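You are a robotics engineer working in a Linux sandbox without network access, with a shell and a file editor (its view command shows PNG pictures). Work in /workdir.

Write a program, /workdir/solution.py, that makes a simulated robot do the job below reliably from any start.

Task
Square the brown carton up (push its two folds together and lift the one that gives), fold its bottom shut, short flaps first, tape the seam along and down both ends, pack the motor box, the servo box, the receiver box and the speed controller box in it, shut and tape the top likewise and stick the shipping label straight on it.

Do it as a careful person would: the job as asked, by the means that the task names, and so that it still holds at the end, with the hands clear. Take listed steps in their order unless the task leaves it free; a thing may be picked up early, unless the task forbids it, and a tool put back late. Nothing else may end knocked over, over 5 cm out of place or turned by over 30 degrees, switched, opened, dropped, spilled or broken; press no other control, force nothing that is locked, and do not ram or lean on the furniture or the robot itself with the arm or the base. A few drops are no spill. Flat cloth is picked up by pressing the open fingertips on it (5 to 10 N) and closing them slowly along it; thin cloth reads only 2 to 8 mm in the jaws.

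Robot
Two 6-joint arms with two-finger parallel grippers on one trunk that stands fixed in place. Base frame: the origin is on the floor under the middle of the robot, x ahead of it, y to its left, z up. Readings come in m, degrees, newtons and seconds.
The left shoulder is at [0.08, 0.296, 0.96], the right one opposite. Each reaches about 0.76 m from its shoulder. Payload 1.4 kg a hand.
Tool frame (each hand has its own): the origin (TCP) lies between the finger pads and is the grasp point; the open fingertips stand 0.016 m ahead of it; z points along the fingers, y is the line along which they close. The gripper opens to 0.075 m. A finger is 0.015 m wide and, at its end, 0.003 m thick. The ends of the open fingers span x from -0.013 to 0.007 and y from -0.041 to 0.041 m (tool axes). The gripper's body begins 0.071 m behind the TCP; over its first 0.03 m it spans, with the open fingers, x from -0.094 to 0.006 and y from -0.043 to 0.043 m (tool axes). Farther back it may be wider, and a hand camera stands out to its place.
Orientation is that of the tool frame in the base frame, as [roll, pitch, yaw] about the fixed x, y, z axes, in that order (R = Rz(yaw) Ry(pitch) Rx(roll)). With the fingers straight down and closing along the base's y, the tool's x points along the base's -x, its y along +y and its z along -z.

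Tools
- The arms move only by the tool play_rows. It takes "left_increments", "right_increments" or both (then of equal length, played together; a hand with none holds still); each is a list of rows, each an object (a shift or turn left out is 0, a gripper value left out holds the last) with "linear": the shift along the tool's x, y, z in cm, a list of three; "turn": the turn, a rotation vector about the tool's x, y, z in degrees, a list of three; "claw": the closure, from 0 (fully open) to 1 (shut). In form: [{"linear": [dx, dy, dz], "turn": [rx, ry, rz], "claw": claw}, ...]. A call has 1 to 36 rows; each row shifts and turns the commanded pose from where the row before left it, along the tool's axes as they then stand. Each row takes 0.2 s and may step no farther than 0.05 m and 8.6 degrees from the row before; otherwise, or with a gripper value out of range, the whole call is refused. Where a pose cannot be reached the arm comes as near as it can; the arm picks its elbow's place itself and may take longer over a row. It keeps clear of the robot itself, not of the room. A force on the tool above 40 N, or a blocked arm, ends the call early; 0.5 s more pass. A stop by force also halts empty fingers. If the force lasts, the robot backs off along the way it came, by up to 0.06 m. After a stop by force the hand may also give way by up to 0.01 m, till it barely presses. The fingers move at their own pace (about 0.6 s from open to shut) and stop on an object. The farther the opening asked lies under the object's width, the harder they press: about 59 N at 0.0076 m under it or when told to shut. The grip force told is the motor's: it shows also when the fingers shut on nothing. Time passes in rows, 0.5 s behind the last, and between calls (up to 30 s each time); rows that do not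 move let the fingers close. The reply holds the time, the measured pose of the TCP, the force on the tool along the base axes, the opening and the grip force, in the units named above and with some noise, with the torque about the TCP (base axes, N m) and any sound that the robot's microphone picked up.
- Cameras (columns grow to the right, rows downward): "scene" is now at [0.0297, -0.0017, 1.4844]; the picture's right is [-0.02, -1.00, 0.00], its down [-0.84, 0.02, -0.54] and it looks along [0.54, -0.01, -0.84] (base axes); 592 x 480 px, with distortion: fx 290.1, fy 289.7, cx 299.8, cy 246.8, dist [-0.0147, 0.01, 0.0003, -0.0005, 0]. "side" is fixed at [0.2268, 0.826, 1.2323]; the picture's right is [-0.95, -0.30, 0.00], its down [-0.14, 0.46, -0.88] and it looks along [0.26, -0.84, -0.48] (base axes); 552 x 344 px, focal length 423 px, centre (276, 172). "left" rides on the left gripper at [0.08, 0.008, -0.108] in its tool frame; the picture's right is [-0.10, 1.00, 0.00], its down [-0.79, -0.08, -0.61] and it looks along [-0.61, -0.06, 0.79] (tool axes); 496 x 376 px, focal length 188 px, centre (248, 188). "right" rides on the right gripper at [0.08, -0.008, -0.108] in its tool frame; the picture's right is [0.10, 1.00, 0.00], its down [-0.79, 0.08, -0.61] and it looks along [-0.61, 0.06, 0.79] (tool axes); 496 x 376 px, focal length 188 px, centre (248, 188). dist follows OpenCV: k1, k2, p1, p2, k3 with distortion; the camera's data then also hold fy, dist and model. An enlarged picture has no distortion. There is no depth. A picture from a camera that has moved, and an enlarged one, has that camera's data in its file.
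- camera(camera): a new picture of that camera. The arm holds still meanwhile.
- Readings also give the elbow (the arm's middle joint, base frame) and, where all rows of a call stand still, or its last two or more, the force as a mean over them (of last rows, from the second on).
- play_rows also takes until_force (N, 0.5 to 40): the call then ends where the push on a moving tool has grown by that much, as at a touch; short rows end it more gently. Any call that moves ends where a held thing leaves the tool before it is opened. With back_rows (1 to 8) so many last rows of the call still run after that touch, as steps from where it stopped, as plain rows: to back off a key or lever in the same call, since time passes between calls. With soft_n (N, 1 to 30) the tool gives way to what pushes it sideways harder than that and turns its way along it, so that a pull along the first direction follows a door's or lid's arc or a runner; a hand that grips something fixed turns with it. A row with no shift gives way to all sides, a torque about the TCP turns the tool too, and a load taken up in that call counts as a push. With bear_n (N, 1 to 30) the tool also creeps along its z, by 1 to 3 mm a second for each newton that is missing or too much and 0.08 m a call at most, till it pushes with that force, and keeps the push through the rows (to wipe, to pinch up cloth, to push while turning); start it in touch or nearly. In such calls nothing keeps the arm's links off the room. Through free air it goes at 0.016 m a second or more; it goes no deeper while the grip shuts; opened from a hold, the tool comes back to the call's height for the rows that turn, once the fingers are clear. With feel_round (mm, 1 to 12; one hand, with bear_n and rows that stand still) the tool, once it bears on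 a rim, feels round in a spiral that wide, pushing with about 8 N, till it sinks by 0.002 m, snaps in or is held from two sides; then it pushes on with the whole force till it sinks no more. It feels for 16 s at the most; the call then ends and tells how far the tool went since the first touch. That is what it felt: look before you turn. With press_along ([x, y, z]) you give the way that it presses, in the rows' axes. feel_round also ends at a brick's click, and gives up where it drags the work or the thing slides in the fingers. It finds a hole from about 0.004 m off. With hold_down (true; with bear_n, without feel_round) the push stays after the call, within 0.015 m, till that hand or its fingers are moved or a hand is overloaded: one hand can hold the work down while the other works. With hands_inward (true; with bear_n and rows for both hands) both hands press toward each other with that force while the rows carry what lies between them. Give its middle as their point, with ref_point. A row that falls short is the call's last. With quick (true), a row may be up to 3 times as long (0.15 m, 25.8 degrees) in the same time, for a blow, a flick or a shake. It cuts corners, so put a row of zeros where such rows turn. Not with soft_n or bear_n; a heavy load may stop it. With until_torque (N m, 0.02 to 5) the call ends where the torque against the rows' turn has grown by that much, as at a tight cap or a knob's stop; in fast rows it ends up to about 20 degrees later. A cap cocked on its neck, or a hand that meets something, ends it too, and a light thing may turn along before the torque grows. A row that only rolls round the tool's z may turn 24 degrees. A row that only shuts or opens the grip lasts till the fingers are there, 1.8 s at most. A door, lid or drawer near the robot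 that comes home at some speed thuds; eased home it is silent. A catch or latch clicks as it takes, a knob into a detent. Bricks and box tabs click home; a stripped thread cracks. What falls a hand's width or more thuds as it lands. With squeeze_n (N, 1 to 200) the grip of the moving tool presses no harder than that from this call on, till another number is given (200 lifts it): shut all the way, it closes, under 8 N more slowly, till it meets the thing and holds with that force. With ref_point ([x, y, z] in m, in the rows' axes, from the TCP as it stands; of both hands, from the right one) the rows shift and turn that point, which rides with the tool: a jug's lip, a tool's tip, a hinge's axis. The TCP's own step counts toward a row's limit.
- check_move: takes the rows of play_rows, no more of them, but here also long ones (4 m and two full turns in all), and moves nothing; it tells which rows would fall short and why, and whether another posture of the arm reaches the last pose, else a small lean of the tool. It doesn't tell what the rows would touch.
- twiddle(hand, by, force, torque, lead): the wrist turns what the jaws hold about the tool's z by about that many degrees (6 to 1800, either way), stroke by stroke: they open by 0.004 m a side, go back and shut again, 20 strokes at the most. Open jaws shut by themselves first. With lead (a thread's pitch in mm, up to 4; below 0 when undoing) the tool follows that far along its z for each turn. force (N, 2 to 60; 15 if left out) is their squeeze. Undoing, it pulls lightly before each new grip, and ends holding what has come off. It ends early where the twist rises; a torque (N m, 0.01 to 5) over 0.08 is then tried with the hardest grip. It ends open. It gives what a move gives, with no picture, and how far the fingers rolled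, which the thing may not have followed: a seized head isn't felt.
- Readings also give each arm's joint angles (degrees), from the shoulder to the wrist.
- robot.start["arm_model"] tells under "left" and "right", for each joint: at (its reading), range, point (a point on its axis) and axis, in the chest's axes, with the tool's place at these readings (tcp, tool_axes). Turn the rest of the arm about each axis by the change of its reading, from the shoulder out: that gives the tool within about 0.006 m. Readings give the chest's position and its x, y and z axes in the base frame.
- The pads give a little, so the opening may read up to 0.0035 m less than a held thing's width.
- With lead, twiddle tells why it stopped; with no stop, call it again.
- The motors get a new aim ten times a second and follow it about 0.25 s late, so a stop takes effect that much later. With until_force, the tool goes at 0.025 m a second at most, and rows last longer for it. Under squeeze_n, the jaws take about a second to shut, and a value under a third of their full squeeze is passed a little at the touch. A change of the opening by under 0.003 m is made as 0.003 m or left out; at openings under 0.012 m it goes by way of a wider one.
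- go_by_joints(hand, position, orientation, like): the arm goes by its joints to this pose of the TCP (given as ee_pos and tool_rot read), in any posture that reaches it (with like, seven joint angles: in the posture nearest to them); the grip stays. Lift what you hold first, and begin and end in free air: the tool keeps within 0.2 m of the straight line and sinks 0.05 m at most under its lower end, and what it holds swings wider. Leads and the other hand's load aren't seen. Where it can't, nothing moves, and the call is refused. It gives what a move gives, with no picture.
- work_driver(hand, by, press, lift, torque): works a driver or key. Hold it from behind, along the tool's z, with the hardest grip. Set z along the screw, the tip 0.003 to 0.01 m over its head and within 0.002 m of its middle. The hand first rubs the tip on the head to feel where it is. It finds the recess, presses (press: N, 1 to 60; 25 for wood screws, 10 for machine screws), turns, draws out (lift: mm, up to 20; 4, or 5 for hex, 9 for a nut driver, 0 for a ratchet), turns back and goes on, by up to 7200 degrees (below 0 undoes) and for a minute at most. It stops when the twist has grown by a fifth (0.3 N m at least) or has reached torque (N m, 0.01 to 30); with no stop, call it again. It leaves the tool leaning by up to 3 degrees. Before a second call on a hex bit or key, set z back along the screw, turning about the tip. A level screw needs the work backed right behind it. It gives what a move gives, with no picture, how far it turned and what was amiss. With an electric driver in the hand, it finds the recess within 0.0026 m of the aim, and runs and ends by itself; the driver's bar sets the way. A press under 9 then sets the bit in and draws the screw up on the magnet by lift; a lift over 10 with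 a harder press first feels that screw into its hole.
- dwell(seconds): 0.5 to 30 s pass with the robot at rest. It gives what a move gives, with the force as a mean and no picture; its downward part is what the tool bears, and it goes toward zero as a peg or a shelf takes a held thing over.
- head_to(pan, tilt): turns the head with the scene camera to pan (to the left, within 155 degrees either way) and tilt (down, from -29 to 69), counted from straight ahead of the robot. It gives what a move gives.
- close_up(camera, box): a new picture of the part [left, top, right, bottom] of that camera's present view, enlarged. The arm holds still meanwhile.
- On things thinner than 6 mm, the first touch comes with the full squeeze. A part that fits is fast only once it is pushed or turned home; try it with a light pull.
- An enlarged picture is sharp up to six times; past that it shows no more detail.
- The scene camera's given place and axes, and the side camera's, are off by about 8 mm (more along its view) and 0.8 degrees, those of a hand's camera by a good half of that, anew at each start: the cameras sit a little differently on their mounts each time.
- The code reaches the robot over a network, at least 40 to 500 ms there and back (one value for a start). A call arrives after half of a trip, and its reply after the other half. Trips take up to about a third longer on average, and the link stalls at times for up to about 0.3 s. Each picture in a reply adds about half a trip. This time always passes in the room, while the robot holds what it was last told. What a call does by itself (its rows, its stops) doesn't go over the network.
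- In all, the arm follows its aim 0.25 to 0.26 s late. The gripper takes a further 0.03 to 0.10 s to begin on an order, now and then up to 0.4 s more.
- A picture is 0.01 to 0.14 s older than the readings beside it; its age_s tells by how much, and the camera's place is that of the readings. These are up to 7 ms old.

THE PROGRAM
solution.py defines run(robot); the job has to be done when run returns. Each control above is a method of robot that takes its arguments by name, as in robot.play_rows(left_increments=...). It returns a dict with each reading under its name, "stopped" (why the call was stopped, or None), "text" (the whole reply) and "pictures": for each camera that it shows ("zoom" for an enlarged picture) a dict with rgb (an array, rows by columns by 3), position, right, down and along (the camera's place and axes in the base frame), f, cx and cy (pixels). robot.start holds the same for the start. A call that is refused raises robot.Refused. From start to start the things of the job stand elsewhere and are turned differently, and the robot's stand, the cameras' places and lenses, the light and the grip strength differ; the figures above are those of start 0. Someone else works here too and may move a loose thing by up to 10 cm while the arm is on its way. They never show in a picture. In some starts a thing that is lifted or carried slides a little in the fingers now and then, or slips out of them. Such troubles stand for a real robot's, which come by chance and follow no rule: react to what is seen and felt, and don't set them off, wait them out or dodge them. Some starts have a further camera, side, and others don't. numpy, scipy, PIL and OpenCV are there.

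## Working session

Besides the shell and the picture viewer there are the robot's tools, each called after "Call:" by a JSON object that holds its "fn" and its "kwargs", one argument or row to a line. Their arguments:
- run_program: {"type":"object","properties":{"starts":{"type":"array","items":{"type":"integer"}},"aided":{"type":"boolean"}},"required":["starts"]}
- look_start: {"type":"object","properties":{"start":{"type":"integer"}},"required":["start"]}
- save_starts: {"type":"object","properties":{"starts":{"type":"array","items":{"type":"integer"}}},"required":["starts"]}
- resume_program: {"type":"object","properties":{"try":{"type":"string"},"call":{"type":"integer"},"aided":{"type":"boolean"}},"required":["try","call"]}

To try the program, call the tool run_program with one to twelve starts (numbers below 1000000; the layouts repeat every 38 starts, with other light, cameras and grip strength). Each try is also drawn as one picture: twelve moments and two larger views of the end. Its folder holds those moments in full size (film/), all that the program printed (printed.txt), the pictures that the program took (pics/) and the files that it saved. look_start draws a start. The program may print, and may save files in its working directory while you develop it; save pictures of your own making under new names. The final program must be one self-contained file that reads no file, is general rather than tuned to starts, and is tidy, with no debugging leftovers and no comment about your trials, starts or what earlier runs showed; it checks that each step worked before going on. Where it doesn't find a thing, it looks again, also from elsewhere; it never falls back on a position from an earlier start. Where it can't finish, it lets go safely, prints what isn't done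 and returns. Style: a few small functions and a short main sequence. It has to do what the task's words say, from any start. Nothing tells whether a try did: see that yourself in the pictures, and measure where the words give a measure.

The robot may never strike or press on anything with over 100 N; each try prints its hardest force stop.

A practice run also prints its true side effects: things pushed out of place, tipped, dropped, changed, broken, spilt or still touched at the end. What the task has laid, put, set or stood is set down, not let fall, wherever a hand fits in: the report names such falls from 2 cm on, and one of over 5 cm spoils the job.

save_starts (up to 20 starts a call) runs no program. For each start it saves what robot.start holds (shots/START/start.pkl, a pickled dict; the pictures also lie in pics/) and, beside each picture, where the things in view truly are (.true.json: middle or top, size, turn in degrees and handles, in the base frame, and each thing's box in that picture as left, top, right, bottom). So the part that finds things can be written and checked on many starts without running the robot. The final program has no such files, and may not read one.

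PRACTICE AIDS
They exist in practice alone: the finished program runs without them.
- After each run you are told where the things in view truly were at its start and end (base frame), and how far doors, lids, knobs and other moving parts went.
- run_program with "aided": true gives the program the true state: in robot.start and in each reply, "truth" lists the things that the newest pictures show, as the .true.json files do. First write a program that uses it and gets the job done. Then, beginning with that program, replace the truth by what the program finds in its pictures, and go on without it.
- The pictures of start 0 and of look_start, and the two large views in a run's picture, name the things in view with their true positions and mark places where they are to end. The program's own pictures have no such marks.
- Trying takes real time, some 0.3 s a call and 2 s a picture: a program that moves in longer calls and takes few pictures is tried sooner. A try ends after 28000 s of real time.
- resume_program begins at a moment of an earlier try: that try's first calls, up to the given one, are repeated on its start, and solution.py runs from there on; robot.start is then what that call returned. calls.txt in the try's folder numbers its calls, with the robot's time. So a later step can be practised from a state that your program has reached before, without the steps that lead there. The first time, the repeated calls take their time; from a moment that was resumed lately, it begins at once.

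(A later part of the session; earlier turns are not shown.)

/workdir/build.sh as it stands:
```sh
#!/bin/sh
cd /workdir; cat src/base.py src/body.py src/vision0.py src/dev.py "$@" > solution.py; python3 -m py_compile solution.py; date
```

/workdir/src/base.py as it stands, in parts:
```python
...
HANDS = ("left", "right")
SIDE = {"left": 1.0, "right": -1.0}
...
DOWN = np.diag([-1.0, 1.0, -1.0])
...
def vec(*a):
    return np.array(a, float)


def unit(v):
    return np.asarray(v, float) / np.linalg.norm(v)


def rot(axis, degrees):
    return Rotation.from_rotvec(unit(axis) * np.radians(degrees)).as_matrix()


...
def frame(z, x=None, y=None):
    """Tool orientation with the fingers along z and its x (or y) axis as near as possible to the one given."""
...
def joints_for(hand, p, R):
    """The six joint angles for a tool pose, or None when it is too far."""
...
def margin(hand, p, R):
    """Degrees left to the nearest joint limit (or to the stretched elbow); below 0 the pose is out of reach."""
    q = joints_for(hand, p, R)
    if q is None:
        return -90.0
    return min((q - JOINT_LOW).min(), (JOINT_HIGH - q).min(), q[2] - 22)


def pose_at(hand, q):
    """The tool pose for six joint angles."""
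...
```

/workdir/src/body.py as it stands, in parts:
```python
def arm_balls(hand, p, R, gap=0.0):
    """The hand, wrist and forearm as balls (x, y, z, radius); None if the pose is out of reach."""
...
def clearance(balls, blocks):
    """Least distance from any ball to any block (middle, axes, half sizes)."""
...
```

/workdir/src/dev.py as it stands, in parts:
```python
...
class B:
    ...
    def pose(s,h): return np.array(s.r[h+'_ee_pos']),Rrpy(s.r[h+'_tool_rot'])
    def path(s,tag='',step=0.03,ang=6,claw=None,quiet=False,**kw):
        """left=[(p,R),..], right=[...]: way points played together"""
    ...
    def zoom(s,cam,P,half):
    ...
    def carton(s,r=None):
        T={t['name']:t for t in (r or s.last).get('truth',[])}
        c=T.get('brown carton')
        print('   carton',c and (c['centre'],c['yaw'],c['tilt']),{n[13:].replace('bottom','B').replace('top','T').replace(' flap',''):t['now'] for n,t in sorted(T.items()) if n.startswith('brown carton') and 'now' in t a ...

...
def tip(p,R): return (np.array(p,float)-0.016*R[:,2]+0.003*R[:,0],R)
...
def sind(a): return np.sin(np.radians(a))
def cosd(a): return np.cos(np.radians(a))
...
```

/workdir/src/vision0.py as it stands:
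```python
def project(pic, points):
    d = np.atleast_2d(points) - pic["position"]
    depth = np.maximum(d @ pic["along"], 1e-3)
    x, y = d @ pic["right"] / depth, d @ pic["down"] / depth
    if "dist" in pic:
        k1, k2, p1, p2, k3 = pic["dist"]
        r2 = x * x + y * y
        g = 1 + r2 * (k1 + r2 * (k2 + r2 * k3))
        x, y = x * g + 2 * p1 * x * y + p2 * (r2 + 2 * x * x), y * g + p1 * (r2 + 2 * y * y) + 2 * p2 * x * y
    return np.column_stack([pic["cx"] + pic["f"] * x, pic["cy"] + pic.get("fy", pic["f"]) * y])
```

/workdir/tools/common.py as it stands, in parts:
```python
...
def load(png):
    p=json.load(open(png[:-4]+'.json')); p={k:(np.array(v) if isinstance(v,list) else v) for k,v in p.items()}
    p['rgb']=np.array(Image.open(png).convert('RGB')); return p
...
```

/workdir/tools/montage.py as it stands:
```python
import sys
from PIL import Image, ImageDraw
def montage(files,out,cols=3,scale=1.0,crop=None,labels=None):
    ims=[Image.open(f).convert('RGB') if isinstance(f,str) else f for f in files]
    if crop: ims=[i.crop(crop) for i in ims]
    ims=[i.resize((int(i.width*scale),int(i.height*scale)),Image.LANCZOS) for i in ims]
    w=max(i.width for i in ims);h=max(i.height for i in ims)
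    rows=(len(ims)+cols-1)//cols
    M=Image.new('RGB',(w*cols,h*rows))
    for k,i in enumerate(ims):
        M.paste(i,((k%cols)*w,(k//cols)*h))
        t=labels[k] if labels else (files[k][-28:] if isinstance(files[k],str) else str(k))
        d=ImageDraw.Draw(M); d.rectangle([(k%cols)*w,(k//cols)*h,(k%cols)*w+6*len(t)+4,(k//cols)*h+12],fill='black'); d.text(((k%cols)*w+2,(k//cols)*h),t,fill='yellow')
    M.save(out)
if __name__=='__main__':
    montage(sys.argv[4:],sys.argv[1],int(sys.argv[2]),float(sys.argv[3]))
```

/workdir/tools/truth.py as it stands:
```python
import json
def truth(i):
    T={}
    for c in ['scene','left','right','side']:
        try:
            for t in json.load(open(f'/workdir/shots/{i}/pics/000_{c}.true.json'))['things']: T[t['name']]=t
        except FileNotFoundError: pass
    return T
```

```bash
cd /workdir && cat >> src/dev.py <<'EOF'
def cpose(b):
    T={t['name'][13:]:t for t in (b.last if hasattr(b,'last') else b.r)['truth'] if t['name'].startswith('brown carton')}
    A=[np.array(T[n]['axis'])*k for n,k in (('back bottom flap',1),('front top flap',1),('front bottom flap',-1),('back top flap',-1)) if n in T]
    Bb=[-np.array(T[n]['axis']) for n in ('left wall','right wall','back wall') if n in T]
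    a=unit(np.mean(A,0)); bb=np.mean(Bb,0) if Bb else Z*np.sign(T['inside']['top'][2]-T['']['centre'][2]); bb=unit(bb-(bb@a)*a); n=np.cross(a,bb)
    th=[T[k]['now'] for k in ('left wall','right wall') if k in T]+[180-T[k]['now'] for k in ('back wall',) if k in T]; th=th[0] if th else 90
    return np.array(T['']['centre'])+(0.0018+0.075*sind(th))*n+0.075*cosd(th)*a,np.column_stack([a,bb,n])
def see(b,c='scene',P=(0.38,0.03,0.82),half=0.24):
    b.zoom(c,vec(*P),half); b.carton()
def clamp(hand,inward,d,beta=35):
    R=frame(inward*cosd(beta)+d*sind(beta),x=inward*sind(beta)-d*cosd(beta))
    return -R@vec(0.007,0,0.016),R
def carry(b,c0,yaw0,phi,steps,sq=0.008):
    """steps: (centre, yaw, turn)"""
    def P(h,c,yaw,turn,off):
        a=rot(Z,yaw)@X; f=np.cross(Z,a); d=cosd(phi+turn)*f-sind(phi+turn)*Z; inward=SIDE[h]*a
        p,R=clamp(h,inward,d); return c-(0.1086+off)*inward+p,R
    b.path('out',**{h:[(P(h,c0,yaw0,0,0.05)[0]+0.07*Z,P(h,c0,yaw0,0,0.05)[1]),P(h,c0,yaw0,0,0.02)] for h in HANDS},claw=0.15,quiet=True)
    b.path('squeeze',**{h:[P(h,c0,yaw0,0,-sq)] for h in HANDS},step=0.005)
    b.path('carry',**{h:[P(h,*s,-sq) for s in steps] for h in HANDS},step=0.015,ang=5)
    b.path('free',**{h:[P(h,*steps[-1],0.01),P(h,*steps[-1],0.05)] for h in HANDS},step=0.01,quiet=True)
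def turn_steps(c0,c1,yaw,h0,h1):
    out=[]
    for t in range(0,91,10):
        c=c0+(c1-c0)*t/90; c[2]=0.72+h0*cosd(t)+h1*sind(t)+0.012; out.append((c,yaw,t))
    return out+[(vec(*c1[:2],0.72+h1-0.002),yaw,90)]
EOF
cat > exp/e6.py <<'EOF'
def run(robot):
    b=B(robot); b.last=b.r
    b.sync=None
    r=robot.dwell(seconds=0.5); b.r=r; b.cmd={h:b.pose(h) for h in HANDS}
    see(b); c,A=cpose(b); yaw=np.degrees(np.arctan2(A[1,0],A[0,0])); print(c,yaw)
    b.path('park',right=[(vec(0.36,-0.12,0.93),rot(X,35)@DOWN)],left=[(vec(0.36,0.32,0.90),rot(X,-20)@DOWN)],quiet=True)
    w=vec(0.40,0,c[2])
    carry(b,c,yaw,45,[(c+0.01*Z,yaw,0),(w+0.01*Z,-90,0),(w-0.002*Z,-90,0)])
    see(b); c,A=cpose(b); yaw=np.degrees(np.arctan2(A[1,0],A[0,0])); print(c,yaw)
    carry(b,c,yaw,35,turn_steps(c,w,-90,0.0785,0.1265))
    see(b); c,A=cpose(b); print(c,A)
    # short flaps
    a=A[:,0]*vec(1,1,0); f=np.cross(Z,a); R0=rot(Z,np.degrees(np.arctan2(f[1],f[0])))@DOWN
    def F(h,ang,r=0.042,off=0.0):
        inward=SIDE[h]*a; hinge=vec(*c[:2],0.8935)-0.105*inward-0.035*f
        R=rot(np.cross(inward,Z),25)@R0
        return tip(hinge+r*(cosd(ang)*Z+sind(ang)*inward)+(0.005+off)*(sind(ang)*Z-cosd(ang)*inward),R)
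    b.path('pre',**{h:[(F(h,0,off=0.06)[0],F(h,0)[1]),F(h,0,off=0.015)] for h in HANDS},claw=1)
    for top,hold in ((90,0),(90,30),(140,0),(140,30)):
        b.path('fold',**{h:[F(h,t) for t in np.arange(0,top+1,10)] for h in HANDS},step=0.01); see(b)
        if hold: robot.dwell(seconds=hold)
        b.path('back',**{h:[F(h,t) for t in np.arange(top,-1,-10)] for h in HANDS},step=0.01,quiet=True); see(b)
EOF
./build.sh exp/e6.py
```

```text
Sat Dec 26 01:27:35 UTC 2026
```

Call:
{"fn": "resume_program", "kwargs": {
  "try": "runs/015_start15",
  "call": 15,
  "aided": true
}}

```text
start 15: the program ran to its end; ended at 160 s after 33 calls; force stops 0; side effects: none; picture: runs/016_start15/film.png
truly, at the start (base frame, m): brown carton middle [0.373, 0.127, 0.722], turned -94.0 degrees; motor box middle [0.569, -0.27, 0.739], turned -101.0 degrees; brown carton inside top [0.328, 0.13, 0.798], turned -94.0 degrees; servo box middle [0.447, -0.374, 0.735], turned 75.0 degrees; receiver box middle [0.429, -0.224, 0.732], turned 34.0 degrees; speed controller box middle [0.54, -0.132, 0.734], turned -75.0 degrees; shipping label middle [0.555, 0.377, 0.795], turned -91.0 degrees; brown carton left wall middle [0.375, 0.157, 0.728], turned to 2.0 degrees (shut 90.0, open 0.0); brown carton left bottom flap middle [0.29, 0.162, 0.728], turned to 0.0 degrees (shut 90.0, open 0.0); brown carton front bottom flap middle [0.284, 0.133, 0.722], turned to 0.0 degrees (shut 90.0, open 0.0); brown carton left top flap middle [0.46, 0.152, 0.728], turned to 0.0 degrees (shut 90.0, open 0.0); brown carton front top flap middle [0.462, 0.122, 0.722], turned to 0.0 degrees (shut 90.0, open 0.0); brown carton back wall middle [0.364, -0.022, 0.731], turned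 to 178.0 degrees (shut 90.0, open 0.0); brown carton back bottom flap middle [0.275, -0.017, 0.731], turned to 0.0 degrees (shut 90.0, open 0.0); brown carton back top flap middle [0.452, -0.028, 0.731], turned to 0.0 degrees (shut 90.0, open 0.0); brown carton right wall middle [0.362, -0.053, 0.724], turned to 2.0 degrees (shut 90.0, open 0.0)
truly, at the end (base frame, m): brown carton middle [0.356, -0.021, 0.722], turned -85.0 degrees; motor box middle [0.569, -0.27, 0.739], turned -101.0 degrees; brown carton inside top [0.312, -0.025, 0.798], turned -85.0 degrees; servo box middle [0.447, -0.374, 0.735], turned 75.0 degrees; receiver box middle [0.418, -0.224, 0.732], turned 50.0 degrees; speed controller box middle [0.539, -0.145, 0.734], turned -73.0 degrees; shipping label middle [0.555, 0.377, 0.795], turned -91.0 degrees; brown carton back wall middle [0.357, -0.027, 0.875], turned to 92.7 degrees (shut 90.0, open 0.0); brown carton back bottom flap middle [0.268, -0.035, 0.875], turned to 0.0 degrees (shut 90.0, open 0.0); brown carton left wall middle [0.347, 0.082, 0.799], turned to 87.3 degrees (shut 90.0, open 0.0); brown carton right wall middle [0.366, -0.131, 0.799], turned to 87.3 degrees (shut 90.0, open 0.0); brown carton left bottom flap middle [0.263, 0.075, 0.799], turned to -0.0 degrees (shut 90.0, open 0.0); brown carton right bottom flap middle [0.281, -0.138, 0.798], turned to -0.0 degrees (shut 90.0, open 0.0); brown carton back top flap middle [0.445, -0.02, 0.875], turned to 0.0 degrees (shut 90.0, open 0.0); brown carton left top flap middle [0.432, 0.089, 0.799], turned to 1.2 degrees (shut 90.0, open 0.0); brown carton right top flap middle [0.45, -0.122, 0.798], turned to 1.3 degrees (shut 90.0, open 0.0)
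truly, parts that move: brown carton left wall turns from 90 (shut) to 0 (open) degrees: 2 at the start, 2 to 135.1 on the way, 87.3 at the end; brown carton left bottom flap turns from 90 (shut) to 0 (open) degrees: 0 at the start, 0 to 0 on the way, -0 at the end; brown carton front bottom flap turns from 90 (shut) to 0 (open) degrees: 0 at the start, 0 to 0.4 on the way, 0.4 at the end; brown carton left top flap turns from 90 (shut) to 0 (open) degrees: 0 at the start, 0 to 4.1 on the way, 1.2 at the end; brown carton front top flap turns from 90 (shut) to 0 (open) degrees: 0 at the start, 0 to 1.1 on the way, 1.1 at the end; brown carton back wall turns from 90 (shut) to 0 (open) degrees: 178 at the start, 45 to 178 on the way, 92.7 at the end; brown carton back bottom flap turns from 90 (shut) to 0 (open) degrees: 0 at the start, 0 to 0 on the way, 0 at the end; brown carton back top flap turns from 90 (shut) to 0 (open) degrees: 0 at the start, 0 to 0 on the way, 0 at the end
l t=59.0 at [0.3981 0.1223 0.8426] err [-3.9  4.6 -4.7] rot [ 1.9  0.6 -0.8] F [-6.7, 4.2, 3.2] gap 0.0641 
carry r t=59.0 at [ 0.4079 -0.1185  0.8619] err [ 5.9 -0.8 14.6] rot [ 2.7  0.4 -2. ] F [-2.6, -3.3, 6.3] gap 0.0634 
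   carton ([0.356, -0.021, 0.722], -85.0, 0) {'left T': 1.3, 'left wall': 89.1, 'right T': 1.3, 'right wall': 89.1}
[ 0.3561 -0.0222  0.7988] [[ 0.0896  0.996  -0.    ]
 [-0.996   0.0896  0.    ]
 [ 0.      0.      1.    ]]
pre l t=67.0 at [0.3049 0.1066 0.9518] err [-1.5  0.9  1.8] rot [-0.1  0.3 -0.1] F [-3.7, 1.0, 0.2] gap 0.0 
pre r t=67.0 at [ 0.3296 -0.157   0.9511] err [-0.5 -0.2  1.1] rot [-0.2  0.1  0.3] F [2.6, -0.2, 0.2] gap 0.0 
fold l t=70.0 at [0.3109 0.0456 0.9147] err [-1.1  1.7  1.7] rot [-0.2  0.1 -0.1] F [-2.8, 3.4, -0.9] gap 0.0 
fold r t=70.0 at [ 0.325  -0.0951  0.9146] err [ 0.5 -0.   1.6] rot [-0.2 -0.1  0.3] F [0.3, -0.2, 1.2] gap 0.0 
   carton ([0.356, -0.021, 0.722], -85.0, 0) {'left T': 1.3, 'left wall': 89.1, 'right T': 1.3, 'right wall': 89.1}
   carton ([0.356, -0.021, 0.722], -85.0, 0) {'left T': 1.3, 'left wall': 89.1, 'right T': 1.3, 'right wall': 89.1}
fold l t=76.7 at [0.3114 0.046  0.9147] err [-0.6  2.1  1.7] rot [-0.2  0.1 -0.1] F [0.9, 0.9, 1.4] gap 0.0 
fold r t=76.7 at [ 0.3243 -0.0957  0.9136] err [-0.2 -0.6  0.6] rot [-0.2 -0.1  0.3] F [1.2, -0.2, 2.5] gap 0.0 
   carton ([0.356, -0.021, 0.722], -85.0, 0) {'left T': 1.3, 'left wall': 89.1, 'right T': 1.3, 'right wall': 89.1}
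   carton ([0.356, -0.021, 0.722], -85.0, 0) {'left T': 1.3, 'left wall': 89.1, 'right T': 1.3, 'right wall': 89.1}
fold l t=115.2 at [0.3099 0.0462 0.8909] err [-1.1 -8.8 11.9] rot [-3.8  0.9 -0. ] F [3.0, 2.0, 15.6] gap 0.0 
fold r t=115.2 at [ 0.3244 -0.1007  0.8891] err [-1.1  5.5 10.1] rot [ 2.1  0.8 -0.3] F [4.2, -4.0, 14.7] gap 0.0 
   carton ([0.356, -0.021, 0.722], -85.0, 0) {'left T': 1.3, 'left wall': 87.9, 'right T': 1.3, 'right wall': 87.9}
   carton ([0.356, -0.021, 0.722], -85.0, 0) {'left T': 1.3, 'left wall': 88.3, 'right T': 1.3, 'right wall': 88.3}
fold l t=123.8 at [0.3099 0.045  0.8911] err [ -1.1 -10.   12.1] rot [-4.2  0.7 -0. ] F [2.4, 0.4, 12.1] gap 0.0 
fold r t=123.8 at [ 0.3241 -0.1014  0.8888] err [-1.4  4.8  9.8] rot [ 2.1  1.  -0.3] F [1.1, -3.4, 15.1] gap 0.0 
   carton ([0.356, -0.021, 0.722], -85.0, 0) {'left T': 1.3, 'left wall': 86.5, 'right T': 1.3, 'right wall': 86.5}
   carton ([0.356, -0.021, 0.722], -85.0, 0) {'left T': 1.2, 'left wall': 87.3, 'right T': 1.3, 'right wall': 87.3}
```

```bash
cd /workdir && head -14 runs/016_start15/printed.txt | cut -c1-170; ls runs/016_start15/film; cat runs/016_start15/calls.txt | tr '\n' ';'
```

```text
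   carton ([0.368, 0.11, 0.722], -95.0, 0) {'left T': 1.2, 'left wall': 86.4, 'right wall': 86.4}
[0.3676 0.1053 0.7987] -95.14276455788425
squeeze l t=44.5 at [0.3788 0.2272 0.7998] err [ 3.1  4.4 -1.3] rot [ 0.7 -0.5  0.5] F [-0.4, 4.8, -1.4] gap 0.0641 
squeeze r t=44.5 at [ 0.3614 -0.0189  0.7938] err [ 6.8 -7.2 -7.3] rot [-1.8  0.5 -2.3] F [-0.8, -4.1, 0.5] gap 0.0633 
carry l t=47.4 at [0.3971 0.1198 0.7985] err [-0.5  2.1 -0.6] rot [ 0.2 -0.1 -0.2] F [-0.3, 3.2, 4.1] gap 0.0641 
carry r t=47.4 at [ 0.4004 -0.1203  0.8007] err [ 2.8 -2.6  1.6] rot [-0.5 -0.4 -0.3] F [-3.6, 1.2, 2.6] gap 0.0632 
   carton ([0.408, 0.017, 0.722], -81.0, 0) {'left T': 1.2, 'left wall': 76.2, 'right wall': 76.2}
[ 0.4109 -0.0007  0.7966] -80.81945804237385
!! margin squeeze left -0.14910424112414944 [  7.4155  54.5627 149.2651 -88.1491  49.3958 102.4613]
squeeze l t=54.0 at [0.3902 0.1211 0.7939] err [ 0.9  6.  -4.7] rot [0.4 1.7 1.1] F [-1.7, 7.1, -0.9] gap 0.0641 
squeeze r t=54.0 at [ 0.4388 -0.1227  0.8085] err [11.9 -5.4  9.9] rot [-0.3 -4.6 -0.5] F [-1.1, -9.0, 9.5] gap 0.0628 
carry l t=59.0 at [0.3981 0.1223 0.8426] err [-3.9  4.6 -4.7] rot [ 1.9  0.6 -0.8] F [-6.7, 4.2, 3.2] gap 0.0641 
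carry r t=59.0 at [ 0.4079 -0.1185  0.8619] err [ 5.9 -0.8 14.6] rot [ 2.7  0.4 -2. ] F [-2.6, -3.3, 6.3] gap 0.0634 
   carton ([0.356, -0.021, 0.722], -85.0, 0) {'left T': 1.3, 'left wall': 89.1, 'right T': 1.3, 'right wall': 89.1}
00_0s.png
01_6s.png
02_21s.png
03_27s.png
04_36s.png
05_43s.png
06_59s.png
07_67s.png
08_108s.png
09_115s.png
10_155s.png
11_160s.png
1 3.8 s play_rows;2 6.2 s play_rows;3 14.2 s play_rows;4 15.8 s play_rows;5 16.2 s close_up;6 17.9 s play_rows;7 20.6 s play_rows;8 20.9 s close_up;9 25.2 s play_rows;10 25.5 s close_up;11 27.3 s play_rows;12 27.6 s close_up;13 33.0 s play_rows;14 34.1 s play_rows;15 34.4 s close_up;16 35.9 s dwell;17 36.2 s camera;18 36.7 s close_up;19 38.5 s play_rows;20 42.5 s play_rows;21 44.5 s play_rows;22 47.4 s play_rows;23 49.4 s play_rows;24 49.8 s close_up;25 52.0 s play_rows;26 54.0 s play_rows;27 59.0 s play_rows;28 61.0 s play_rows;29 61.4 s close_up;30 67.0 s play_rows;31 70.0 s play_rows;32 70.3 s close_up;33 73.3 s play_rows;34 73.6 s close_up;35 76.7 s play_rows;36 77.0 s close_up;37 108.0 s dwell;38 110.8 s play_rows;39 111.2 s close_up;40 115.2 s play_rows;41 115.5 s close_up;42 119.5 s play_rows;43 119.8 s close_up;44 123.8 s play_rows;45 124.2 s close_up;46 155.2 s dwell;47 159.0 s play_rows;48 159.3 s close_up;
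```

View /workdir/runs/016_start15/film.png

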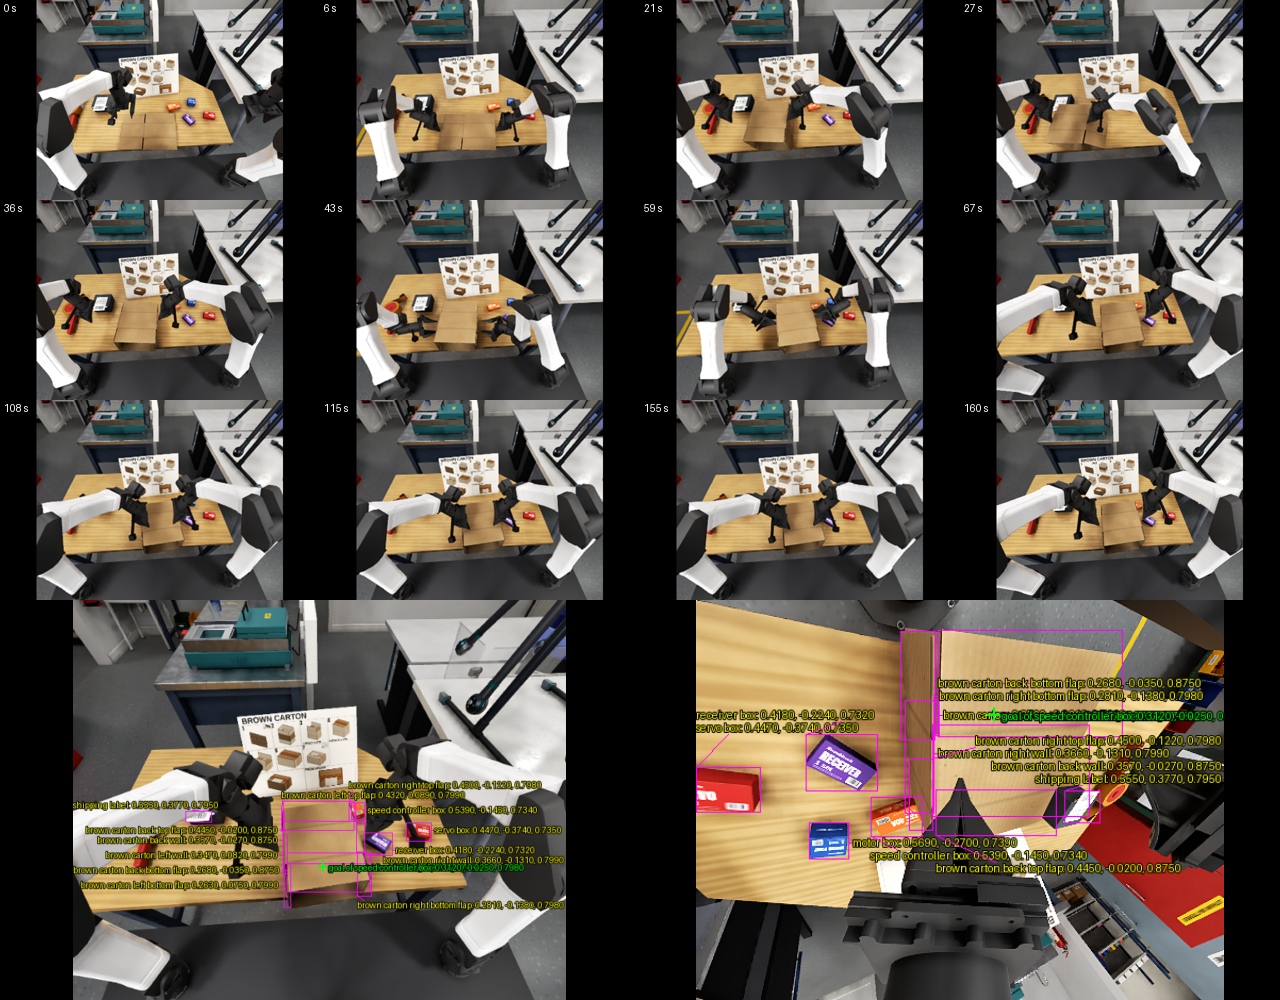

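```bash
cd /workdir && python3 - <<'EOF'
from PIL import Image
ims=[Image.open(f'runs/016_start15/film/{n}.png') for n in ('05_43s','06_59s')]
print(ims[0].size)
W=Image.new('RGB',(1400,560))
for i,im in enumerate(ims): W.paste(im.crop((120,170,470,450)).resize((700,560),Image.LANCZOS),(700*i,0))
W.save('v/b.png')
EOF
```

```text
(640, 400)
```

View /workdir/v/b.png

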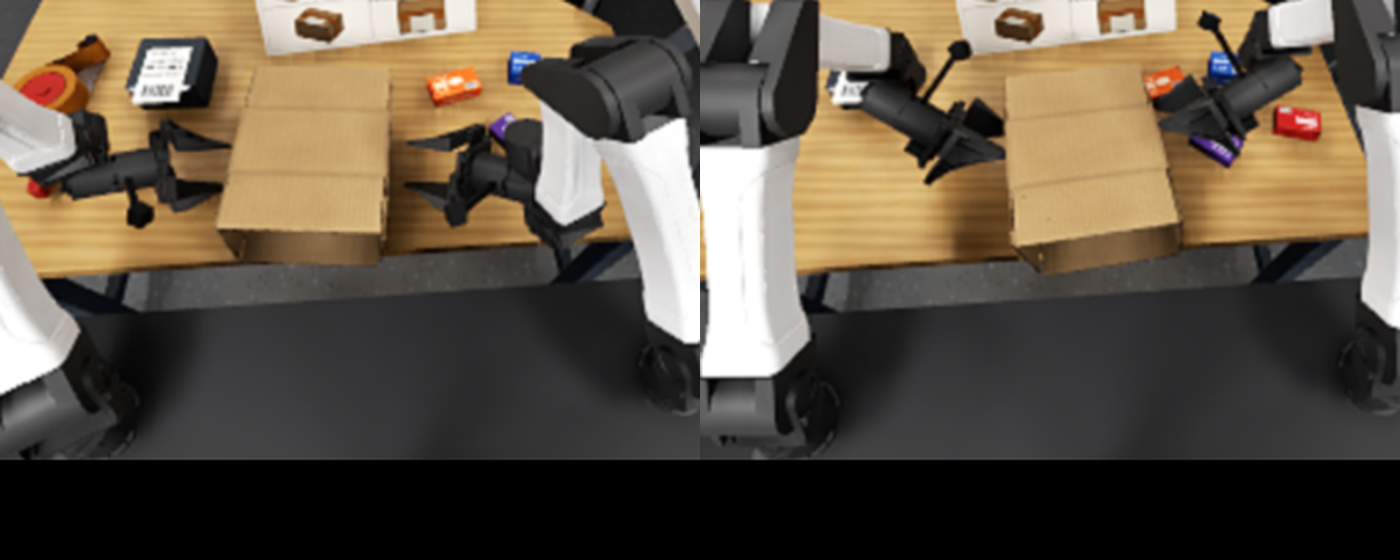

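```bash
cd /workdir && cat > /tmp/t.py <<'EOF'
exec(open('/workdir/tools/common.py').read())
import itertools
def corners(t):
    return np.array(t['centre'])+np.array(list(itertools.product((-.5,.5),repeat=3)))*t['size']@rot(Z,t['yaw']).T
for cam in ('right','scene'):
  out=[]
  for i in range(38):
    pic=load(f'shots/{i}/pics/000_{cam}.png'); T=json.load(open(f'shots/{i}/pics/000_{cam}.true.json'))['things']
    H,W=pic['rgb'].shape[:2]
    T=[t for t in T if t['name'].endswith(('box','label')) and 'box' in t and t['box'][0]>2 and t['box'][1]>2 and t['box'][2]<W-2 and t['box'][3]<H-2]
    if len(T)<3: continue
    def res(x):
        R=Rotation.from_rotvec(x[:3],degrees=True).as_matrix(); p=dict(pic,position=pic['position']+x[3:]/1000,right=R@pic['right'],down=R@pic['down'],along=R@pic['along'])
        r=[]
        for t in T:
            uv=project(p,corners(t)); r+=list(np.r_[uv.min(0),uv.max(0)]-t['box'])
        return np.r_[r,x[3:]/10]
    s=least_squares(res,np.zeros(6),loss='soft_l1',f_scale=0.7)
    out.append(s.x)
    if cam=='right' and len(out)<14: print(i,len(T),s.x.round(1),np.median(np.abs(s.fun)).round(2))
  print(cam,len(out),'mean',np.mean(out,0).round(1),'sd',np.std(out,0).round(1))
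EOF
python3 /tmp/t.py
```

```text
0 3 [-1.8  2.9 -1.3 -0.8  5.4 11.8] 0.37
1 3 [  0.8  -0.4  -3.3 -11.7   3.3  -1.3] 0.58
2 3 [ 2.8 -0.9 -2.5 -5.8  1.2 -2.8] 0.29
3 3 [ 0.3 -2.1 -2.  -6.6 -3.2  8.6] 0.21
4 5 [  0.9  -2.8  -2.4 -10.4  12.7  -2.1] 0.22
5 4 [-0.6  0.1  0.7  4.2 -0.4  2.4] 0.24
7 4 [ 2.5  2.4 -1.8 10.1 -1.3  5.6] 0.37
8 5 [ 0.6 -2.3  1.  -2.3  6.1 -1.9] 0.22
9 4 [-1.4 -0.2  2.9  4.9  4.9 -3.5] 0.2
10 5 [-0.9  1.7  3.9 -2.8 -8.  11. ] 0.28
11 3 [ 0.2 -1.4  2.4 -5.8 -1.1  1.5] 0.29
12 4 [-1.8 -2.7 -3.7 -2.8  2.  -0.7] 0.23
13 4 [-0.7 -0.9 -1.7 -3.4  5.2  0.6] 0.52
right 36 mean [ 0.1 -0.3 -0.7 -2.4  1.3  3.3] sd [1.4 2.1 2.  7.  4.6 5.5]
scene 38 mean [-0.  -0.1 -0.1 -1.9  0.1  4.1] sd [0.5 0.6 0.5 3.9 2.9 6. ]
```

```bash
cd /workdir && cat > exp/e7.py <<'EOF'
def run(robot):
    b=B(robot); rng=np.random.default_rng(1); data=[]
    def shot(cam,box=None):
        r=robot.close_up(camera=cam,box=box) if box else robot.camera(camera=cam)
        pic=r['pictures']['zoom' if box else cam]
        data.append(dict(cam=cam,zoom=bool(box),pic={k:v for k,v in pic.items()},read={k:v for k,v in b.r.items() if k not in('pictures','truth','text')},truth=r.get('truth')))
    home={h:(vec(0.30,0.45*SIDE[h],0.95),DOWN) for h in HANDS}
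    b.path('park',**{h:[home[h]] for h in HANDS},claw=0)
    shot('scene')
    for box in ([90,170,310,390],[260,170,480,390],[190,110,380,280]): shot('scene',box)
    for h in HANDS:
        q0=joints_for(h,*b.cmd[h]); n=0
        while n<20:
            p=vec(rng.uniform(0.25,0.5),SIDE[h]*rng.uniform(-0.1,0.35),rng.uniform(0.84,1.02))
            R=rot(Y,-rng.uniform(-15,65))@rot(X,rng.uniform(-65,65))@rot(Z,rng.uniform(-120,120))@DOWN
            if margin(h,p,R)<8: continue
            cam=p+R@vec(0.08,0,-0.108); look=R@vec(-0.61,0,0.79)
            if look@unit(vec(0.5,0.0,0.74)-cam)<0.85: continue
            q1=joints_for(h,p,R); way=[pose_at(h,q0+(q1-q0)*t) for t in np.linspace(0,1,9)[1:]]
            Bs=np.vstack([arm_balls(h,*w,0.075) for w in way])
            if (Bs[:,2]-Bs[:,3]).min()<0.81 or (Bs[:,0]+Bs[:,3]).max()>0.62 or clearance(Bs,[(vec(0,0,0.5),np.eye(3),vec(0.17,0.45,0.38)),(vec(0,0,1),np.eye(3),vec(0.06,0.08,0.6))])<0.02: continue
            b.path('p',**{h:way},quiet=True,step=0.04,ang=8); q0=q1; n+=1
            shot(h)
        b.path('home',**{h:[pose_at(h,q0+(joints_for(h,*home[h])-q0)*t) for t in np.linspace(0,1,9)[1:]]},quiet=True)
    pickle.dump(data,open('cal.pkl','wb'))
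EOF
./build.sh exp/e7.py
```

```text
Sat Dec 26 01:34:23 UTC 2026
```

Call:
{"fn": "run_program", "kwargs": {
  "starts": [15,6],
  "aided": true
}}

```text
start 15: the program ran to its end; ended at 180 s after 87 calls; force stops 0; side effects: none; picture: runs/017_start15/film.png
truly, at the start (base frame, m): brown carton middle [0.373, 0.127, 0.722], turned -94.0 degrees; motor box middle [0.569, -0.27, 0.739], turned -101.0 degrees; brown carton inside top [0.328, 0.13, 0.798], turned -94.0 degrees; servo box middle [0.447, -0.374, 0.735], turned 75.0 degrees; receiver box middle [0.429, -0.224, 0.732], turned 34.0 degrees; speed controller box middle [0.54, -0.132, 0.734], turned -75.0 degrees; shipping label middle [0.555, 0.377, 0.795], turned -91.0 degrees; brown carton left wall middle [0.375, 0.157, 0.728], turned to 2.0 degrees (shut 90.0, open 0.0); brown carton left bottom flap middle [0.29, 0.162, 0.728], turned to 0.0 degrees (shut 90.0, open 0.0); brown carton front bottom flap middle [0.284, 0.133, 0.722], turned to 0.0 degrees (shut 90.0, open 0.0); brown carton left top flap middle [0.46, 0.152, 0.728], turned to 0.0 degrees (shut 90.0, open 0.0); brown carton front top flap middle [0.462, 0.122, 0.722], turned to 0.0 degrees (shut 90.0, open 0.0); brown carton back wall middle [0.364, -0.022, 0.731], turned to 178.0 degrees (shut 90.0, open 0.0); brown carton back bottom flap middle [0.275, -0.017, 0.731], turned to 0.0 degrees (shut 90.0, open 0.0); brown carton back top flap middle [0.452, -0.028, 0.731], turned to 0.0 degrees (shut 90.0, open 0.0); brown carton right wall middle [0.362, -0.053, 0.724], turned to 2.0 degrees (shut 90.0, open 0.0)
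truly, at the end (base frame, m): brown carton middle [0.373, 0.127, 0.722], turned -94.0 degrees; motor box middle [0.569, -0.27, 0.739], turned -101.0 degrees; brown carton inside top [0.328, 0.13, 0.798], turned -94.0 degrees; servo box middle [0.447, -0.374, 0.735], turned 75.0 degrees; receiver box middle [0.429, -0.224, 0.732], turned 34.0 degrees; speed controller box middle [0.54, -0.132, 0.734], turned -75.0 degrees; shipping label middle [0.555, 0.377, 0.795], turned -91.0 degrees; red tape gun middle [0.516, 0.576, 0.749], turned 6.0 degrees; label feeder middle [0.581, 0.376, 0.757], turned -91.0 degrees; brown carton left bottom flap middle [0.29, 0.162, 0.728], turned to 0.0 degrees (shut 90.0, open 0.0); brown carton left wall middle [0.375, 0.157, 0.728], turned to 2.0 degrees (shut 90.0, open 0.0); brown carton front bottom flap middle [0.284, 0.133, 0.722], turned to 0.0 degrees (shut 90.0, open 0.0); brown carton left top flap middle [0.46, 0.152, 0.728], turned to 0.0 degrees (shut 90.0, open 0.0); brown carton front top flap middle [0.462, 0.122, 0.722], turned to 0.0 degrees (shut 90.0, open 0.0)
truly, parts that move: brown carton left wall turns from 90 (shut) to 0 (open) degrees: 2 at the start, 2 to 2 on the way, 2 at the end; brown carton left bottom flap turns from 90 (shut) to 0 (open) degrees: 0 at the start, 0 to 0 on the way, 0 at the end; brown carton front bottom flap turns from 90 (shut) to 0 (open) degrees: 0 at the start, 0 to 0 on the way, 0 at the end; brown carton left top flap turns from 90 (shut) to 0 (open) degrees: 0 at the start, 0 to 0 on the way, 0 at the end; brown carton front top flap turns from 90 (shut) to 0 (open) degrees: 0 at the start, 0 to 0 on the way, 0 at the end; brown carton back wall turns from 90 (shut) to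 0 (open) degrees: 178 at the start, 178 to 178 on the way, 178 at the end; brown carton back bottom flap turns from 90 (shut) to 0 (open) degrees: 0 at the start, 0 to 0 on the way, 0 at the end; brown carton back top flap turns from 90 (shut) to 0 (open) degrees: 0 at the start, 0 to 0 on the way, 0 at the end
park l t=2.7 at [0.2986 0.45   0.9494] err [-1.4 -0.  -0.6] rot [ 0.5 -0.1  0. ] F [-1.8, -1.9, -0.6] gap 0.075 
park r t=2.7 at [ 0.2991 -0.4505  0.9507] err [-0.9 -0.5  0.7] rot [-0.1 -0.2  0.1] F [-1.6, -0.5, 1.4] gap 0.075 
    ['the right forearm leant on something, up to 18 N']
    ['the right forearm leant on something, up to 33 N', 'stopped in row 2 (right hand): the arm was blocked (forearm on something outside); the commanded pose is now t']
    ['the right forearm leant on something, up to 39 N', 'stopped in row 3 (right hand): the arm was blocked (forearm on something outside); the commanded pose is now t']
    ['the right forearm leant on something, up to 17 N', 'stopped in row 2 (right hand): the arm was blocked (forearm on something outside); the commanded pose is now t']
    ['the right forearm leant on something, up to 13 N', 'stopped in row 3 (right hand): the arm was blocked; the commanded pose is now the measured one']

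start 6: the program ran to its end; ended at 164 s after 87 calls; force stops 0; side effects: none; picture: runs/017_start6/film.png
truly, at the start (base frame, m): motor box middle [0.357, -0.333, 0.739], turned 47.0 degrees; brown carton inside top [0.32, 0.143, 0.798], turned -93.0 degrees; servo box middle [0.362, -0.428, 0.735], turned 142.0 degrees; receiver box middle [0.492, -0.326, 0.732], turned -115.0 degrees; speed controller box middle [0.286, -0.18, 0.734], turned 27.0 degrees; shipping label middle [0.519, 0.319, 0.795], turned -106.0 degrees; brown carton right wall middle [0.356, -0.039, 0.724], turned to 2.0 degrees (shut 90.0, open 0.0); brown carton back wall middle [0.358, -0.009, 0.731], turned to 178.0 degrees (shut 90.0, open 0.0); brown carton right top flap middle [0.441, -0.043, 0.724], turned to -0.0 degrees (shut 90.0, open 0.0); brown carton right bottom flap middle [0.272, -0.035, 0.724], turned to -0.0 degrees (shut 90.0, open 0.0); brown carton back top flap middle [0.446, -0.013, 0.731], turned to 0.0 degrees (shut 90.0, open 0.0); brown carton left bottom flap middle [0.281, 0.175, 0.728], turned to 0.0 degrees (shut 90.0, open 0.0); brown carton left wall middle [0.366, 0.171, 0.728], turned to 2.0 degrees (shut 90.0, open 0.0); brown carton front bottom flap middle [0.275, 0.145, 0.722], turned to 0.0 degrees (shut 90.0, open 0.0); brown carton back bottom flap middle [0.269, -0.005, 0.731], turned to 0.0 degrees (shut 90.0, open 0.0); brown carton left top flap middle [0.45, 0.167, 0.728], turned to 0.0 degrees (shut 90.0, open 0.0)
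truly, at the end (base frame, m): brown carton middle [0.364, 0.141, 0.722], turned -93.0 degrees; motor box middle [0.357, -0.333, 0.739], turned 47.0 degrees; brown carton inside top [0.32, 0.143, 0.798], turned -93.0 degrees; servo box middle [0.362, -0.428, 0.735], turned 142.0 degrees; receiver box middle [0.492, -0.326, 0.732], turned -115.0 degrees; speed controller box middle [0.286, -0.18, 0.734], turned 27.0 degrees; shipping label middle [0.519, 0.319, 0.795], turned -106.0 degrees; red tape gun middle [0.421, 0.523, 0.749], turned 12.0 degrees; label feeder middle [0.544, 0.312, 0.757], turned -106.0 degrees; brown carton left bottom flap middle [0.281, 0.175, 0.728], turned to 0.0 degrees (shut 90.0, open 0.0); brown carton left wall middle [0.366, 0.171, 0.728], turned to 2.0 degrees (shut 90.0, open 0.0); brown carton front bottom flap middle [0.275, 0.145, 0.722], turned to 0.0 degrees (shut 90.0, open 0.0); brown carton left top flap middle [0.45, 0.167, 0.728], turned to 0.0 degrees (shut 90.0, open 0.0); brown carton front top flap middle [0.453, 0.137, 0.722], turned to 0.0 degrees (shut 90.0, open 0.0); hexacopter second motor middle [0.687, -0.593, 1.045], turned to 0.0 degrees (shut 0.0, open 360.0)
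truly, parts that move: brown carton right wall turns from 90 (shut) to 0 (open) degrees: 2 at the start, 2 to 2 on the way, 2 at the end; brown carton back wall turns from 90 (shut) to 0 (open) degrees: 178 at the start, 178 to 178 on the way, 178 at the end; brown carton right top flap turns from 90 (shut) to 0 (open) degrees: -0 at the start, -0 to -0 on the way, -0 at the end; brown carton right bottom flap turns from 90 (shut) to 0 (open) degrees: -0 at the start, -0 to -0 on the way, -0 at the end; brown carton back top flap turns from 90 (shut) to 0 (open) degrees: 0 at the start, 0 to 0 on the way, 0 at the end; brown carton left bottom flap turns from 90 (shut) to 0 (open) degrees: 0 at the start, 0 to 0 on the way, 0 at the end; brown carton left wall turns from 90 (shut) to 0 (open) degrees: 2 at the start, 2 to 2 on the way, 2 at the end; brown carton front bottom flap turns from 90 (shut) to 0 (open) degrees: 0 at the start, 0 to 0 on the way, 0 at the end
park l t=3.0 at [0.2995 0.4494 0.9502] err [-0.5 -0.6  0.2] rot [ 0.3  0.2 -0. ] F [-5.5, -3.0, -1.5] gap 0.0749 
park r t=3.0 at [ 0.3005 -0.4503  0.9511] err [ 0.5 -0.3  1.1] rot [-0.2  0.1 -0.1] F [-1.7, 0.3, -1.3] gap 0.0749
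```

```bash
cd /workdir && ls runs/017_start15 runs/017_start6; python3 tools/montage.py v/b.png 4 0.7 $(ls runs/017_start15/pics/*.png | grep -v /000_ | head -12)
```

```text
runs/017_start15:
cal.pkl
calls.txt
film
film.png
pics
printed.txt
solution.py

runs/017_start6:
cal.pkl
calls.txt
film
film.png
pics
printed.txt
solution.py
```

View /workdir/v/b.png

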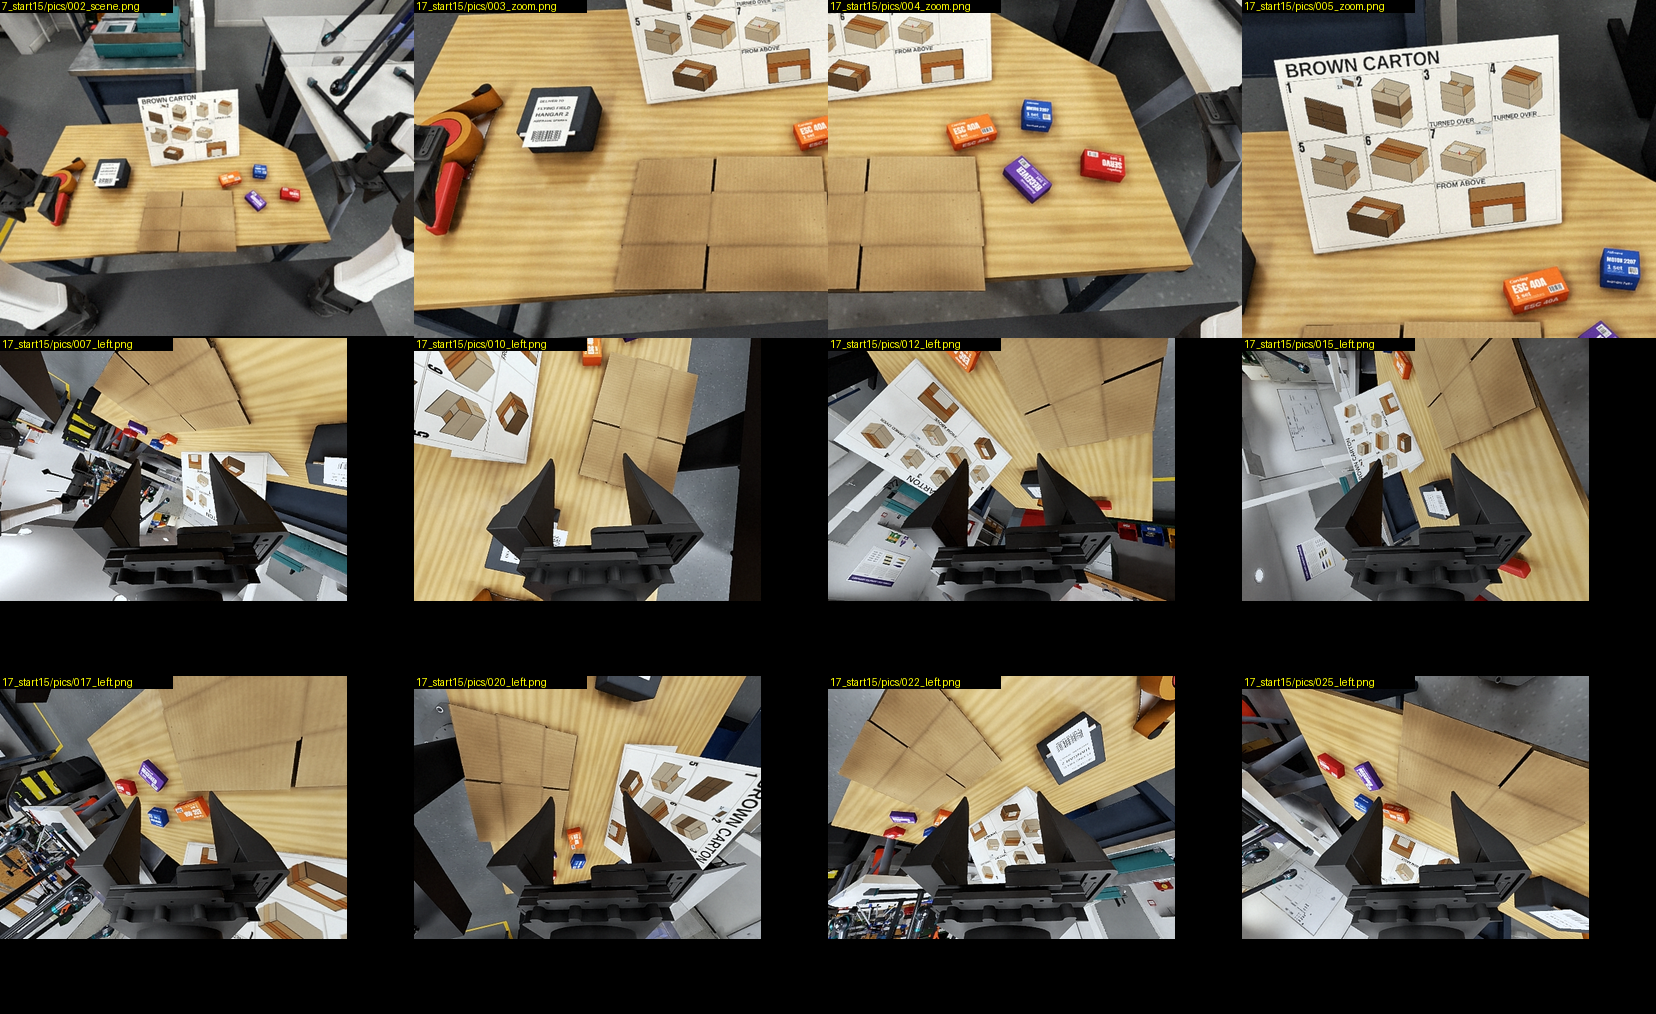

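```bash
cd /workdir && cat > tools/cal1.py <<'EOF'
exec(open('/workdir/tools/common.py').read())
import itertools,time
run=sys.argv[1]
D=pickle.load(open(run+'/cal.pkl','rb'))
for d in D:
    for k in ('position','right','down','along'): d['pic'][k]=np.array(d['pic'][k])
ref=D[3]['pic']; gray=lambda p: cv2.cvtColor(p['rgb'],cv2.COLOR_RGB2GRAY)
g0=gray(ref); hsv=cv2.cvtColor(ref['rgb'],cv2.COLOR_RGB2HSV)
m=((hsv[...,1]<45)&(hsv[...,2]>170)).astype(np.uint8); m=cv2.morphologyEx(m,cv2.MORPH_CLOSE,np.ones((7,7)))
c=max(cv2.findContours(m,0,1)[0],key=cv2.contourArea); mask=np.zeros_like(m); cv2.fillConvexPoly(mask,cv2.convexHull(c),1); mask=cv2.erode(mask,np.ones((9,9)))
sift=cv2.SIFT_create(); k0,d0=sift.detectAndCompute(g0,mask)
P0=cv2.goodFeaturesToTrack(cv2.GaussianBlur(g0,(0,0),1.5),150,0.02,14,mask=mask).reshape(-1,2)
def norm(g,s=12):
    g=g.astype(np.float32); a=g-cv2.GaussianBlur(g,(0,0),s); return np.clip(128+40*a/np.sqrt(cv2.GaussianBlur(a*a,(0,0),s)+30),0,255).astype(np.uint8)
obs=[]
for i,d in enumerate(D[4:],4):
    g=gray(d['pic']); g2=cv2.resize(g,None,fx=2,fy=2,interpolation=cv2.INTER_CUBIC); k,de=sift.detectAndCompute(g2,None)
    M=[a for a,b_ in cv2.BFMatcher().knnMatch(d0,de,k=2) if a.distance<0.8*b_.distance]
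    if len(M)<8: print(i,'few'); continue
    H,inl=cv2.findHomography(np.float32([k0[a.queryIdx].pt for a in M]),(np.float32([k[a.trainIdx].pt for a in M])-0.5)/2,cv2.RANSAC,2)
    if H is None or inl.sum()<8: print(i,'no H'); continue
    for it in range(2):
        w=cv2.warpPerspective(g,H,g0.shape[::-1],flags=cv2.INTER_CUBIC|cv2.WARP_INVERSE_MAP)
        a,b_=norm(cv2.GaussianBlur(g0,(0,0),1.5)),norm(w)
        P1,st,er=cv2.calcOpticalFlowPyrLK(a,b_,P0,None,winSize=(25,25),maxLevel=2)
        uv=cv2.perspectiveTransform(P1[None],H)[0]; ok=(st[:,0]==1)&(er[:,0]<14)
        if ok.sum()<8: break
        H,inl2=cv2.findHomography(P0[ok],uv[ok],cv2.RANSAC,0.7); ok[ok]=inl2[:,0]>0
    if ok.sum()<15: print(i,'few LK',ok.sum()); continue
    obs.append(dict(i=i,hand=d['cam'],ref=P0[ok]+0.5,uv=uv[ok]+0.5,pic={k:v for k,v in d['pic'].items() if k!='rgb'},read=d['read'],truth=d['truth']))
    print(i,d['cam'],inl.sum(),ok.sum(),end=' | ')
pickle.dump(dict(obs=obs,ref={k:v for k,v in ref.items() if k!='rgb'},scene=[({k:v for k,v in d['pic'].items() if k!='rgb'},d['truth']) for d in D[:4]],all=[({k:v for k,v in d['pic'].items() if k!='rgb'},d['cam'],d['read'],d['truth']) for d in D[4:]]),open(run+'/obs.pkl','wb'))
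EOF
python3 tools/cal1.py runs/017_start15; echo; python3 tools/cal1.py runs/017_start6
```

```text
4 left 10 50 | 5 left 10 19 | 6 left 72 73 | 7 left 57 96 | 8 few LK 0
9 left 64 52 | 10 left 32 60 | 11 no H
12 no H
13 left 32 63 | 14 left 15 34 | 15 no H
16 few LK 0
17 left 20 47 | 18 no H
19 left 37 51 | 20 left 47 60 | 21 left 39 64 | 22 left 11 31 | 23 left 39 60 | 24 right 84 111 | 25 right 20 41 | 26 right 67 93 | 27 right 21 42 | 28 right 16 52 | 29 right 31 41 | 30 right 18 32 | 31 right 46 103 | 32 right 19 91 | 33 right 38 84 | 34 right 11 40 | 35 right 22 38 | 36 right 41 66 | 37 right 17 37 | 38 right 51 97 | 39 right 60 101 | 40 right 70 105 | 41 right 73 113 | 42 right 58 113 | 43 no H

4 no H
5 no H
6 left 40 61 | 7 left 44 94 | 8 no H
9 left 10 22 | 10 left 19 58 | 11 no H
12 no H
13 no H
14 few LK 13
15 left 9 71 | 16 left 11 44 | 17 left 17 71 | 18 no H
19 left 21 42 | 20 left 17 37 | 21 left 28 52 | 22 left 13 44 | 23 left 36 58 | 24 right 39 79 | 25 right 35 43 | 26 right 35 86 | 27 right 14 34 | 28 right 22 40 | 29 right 37 56 | 30 no H
31 right 28 70 | 32 right 33 91 | 33 right 36 70 | 34 right 20 52 | 35 right 22 32 | 36 right 36 64 | 37 right 21 18 | 38 right 39 81 | 39 right 41 91 | 40 no H
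41 right 12 31 | 42 right 28 79 | 43 no H
```

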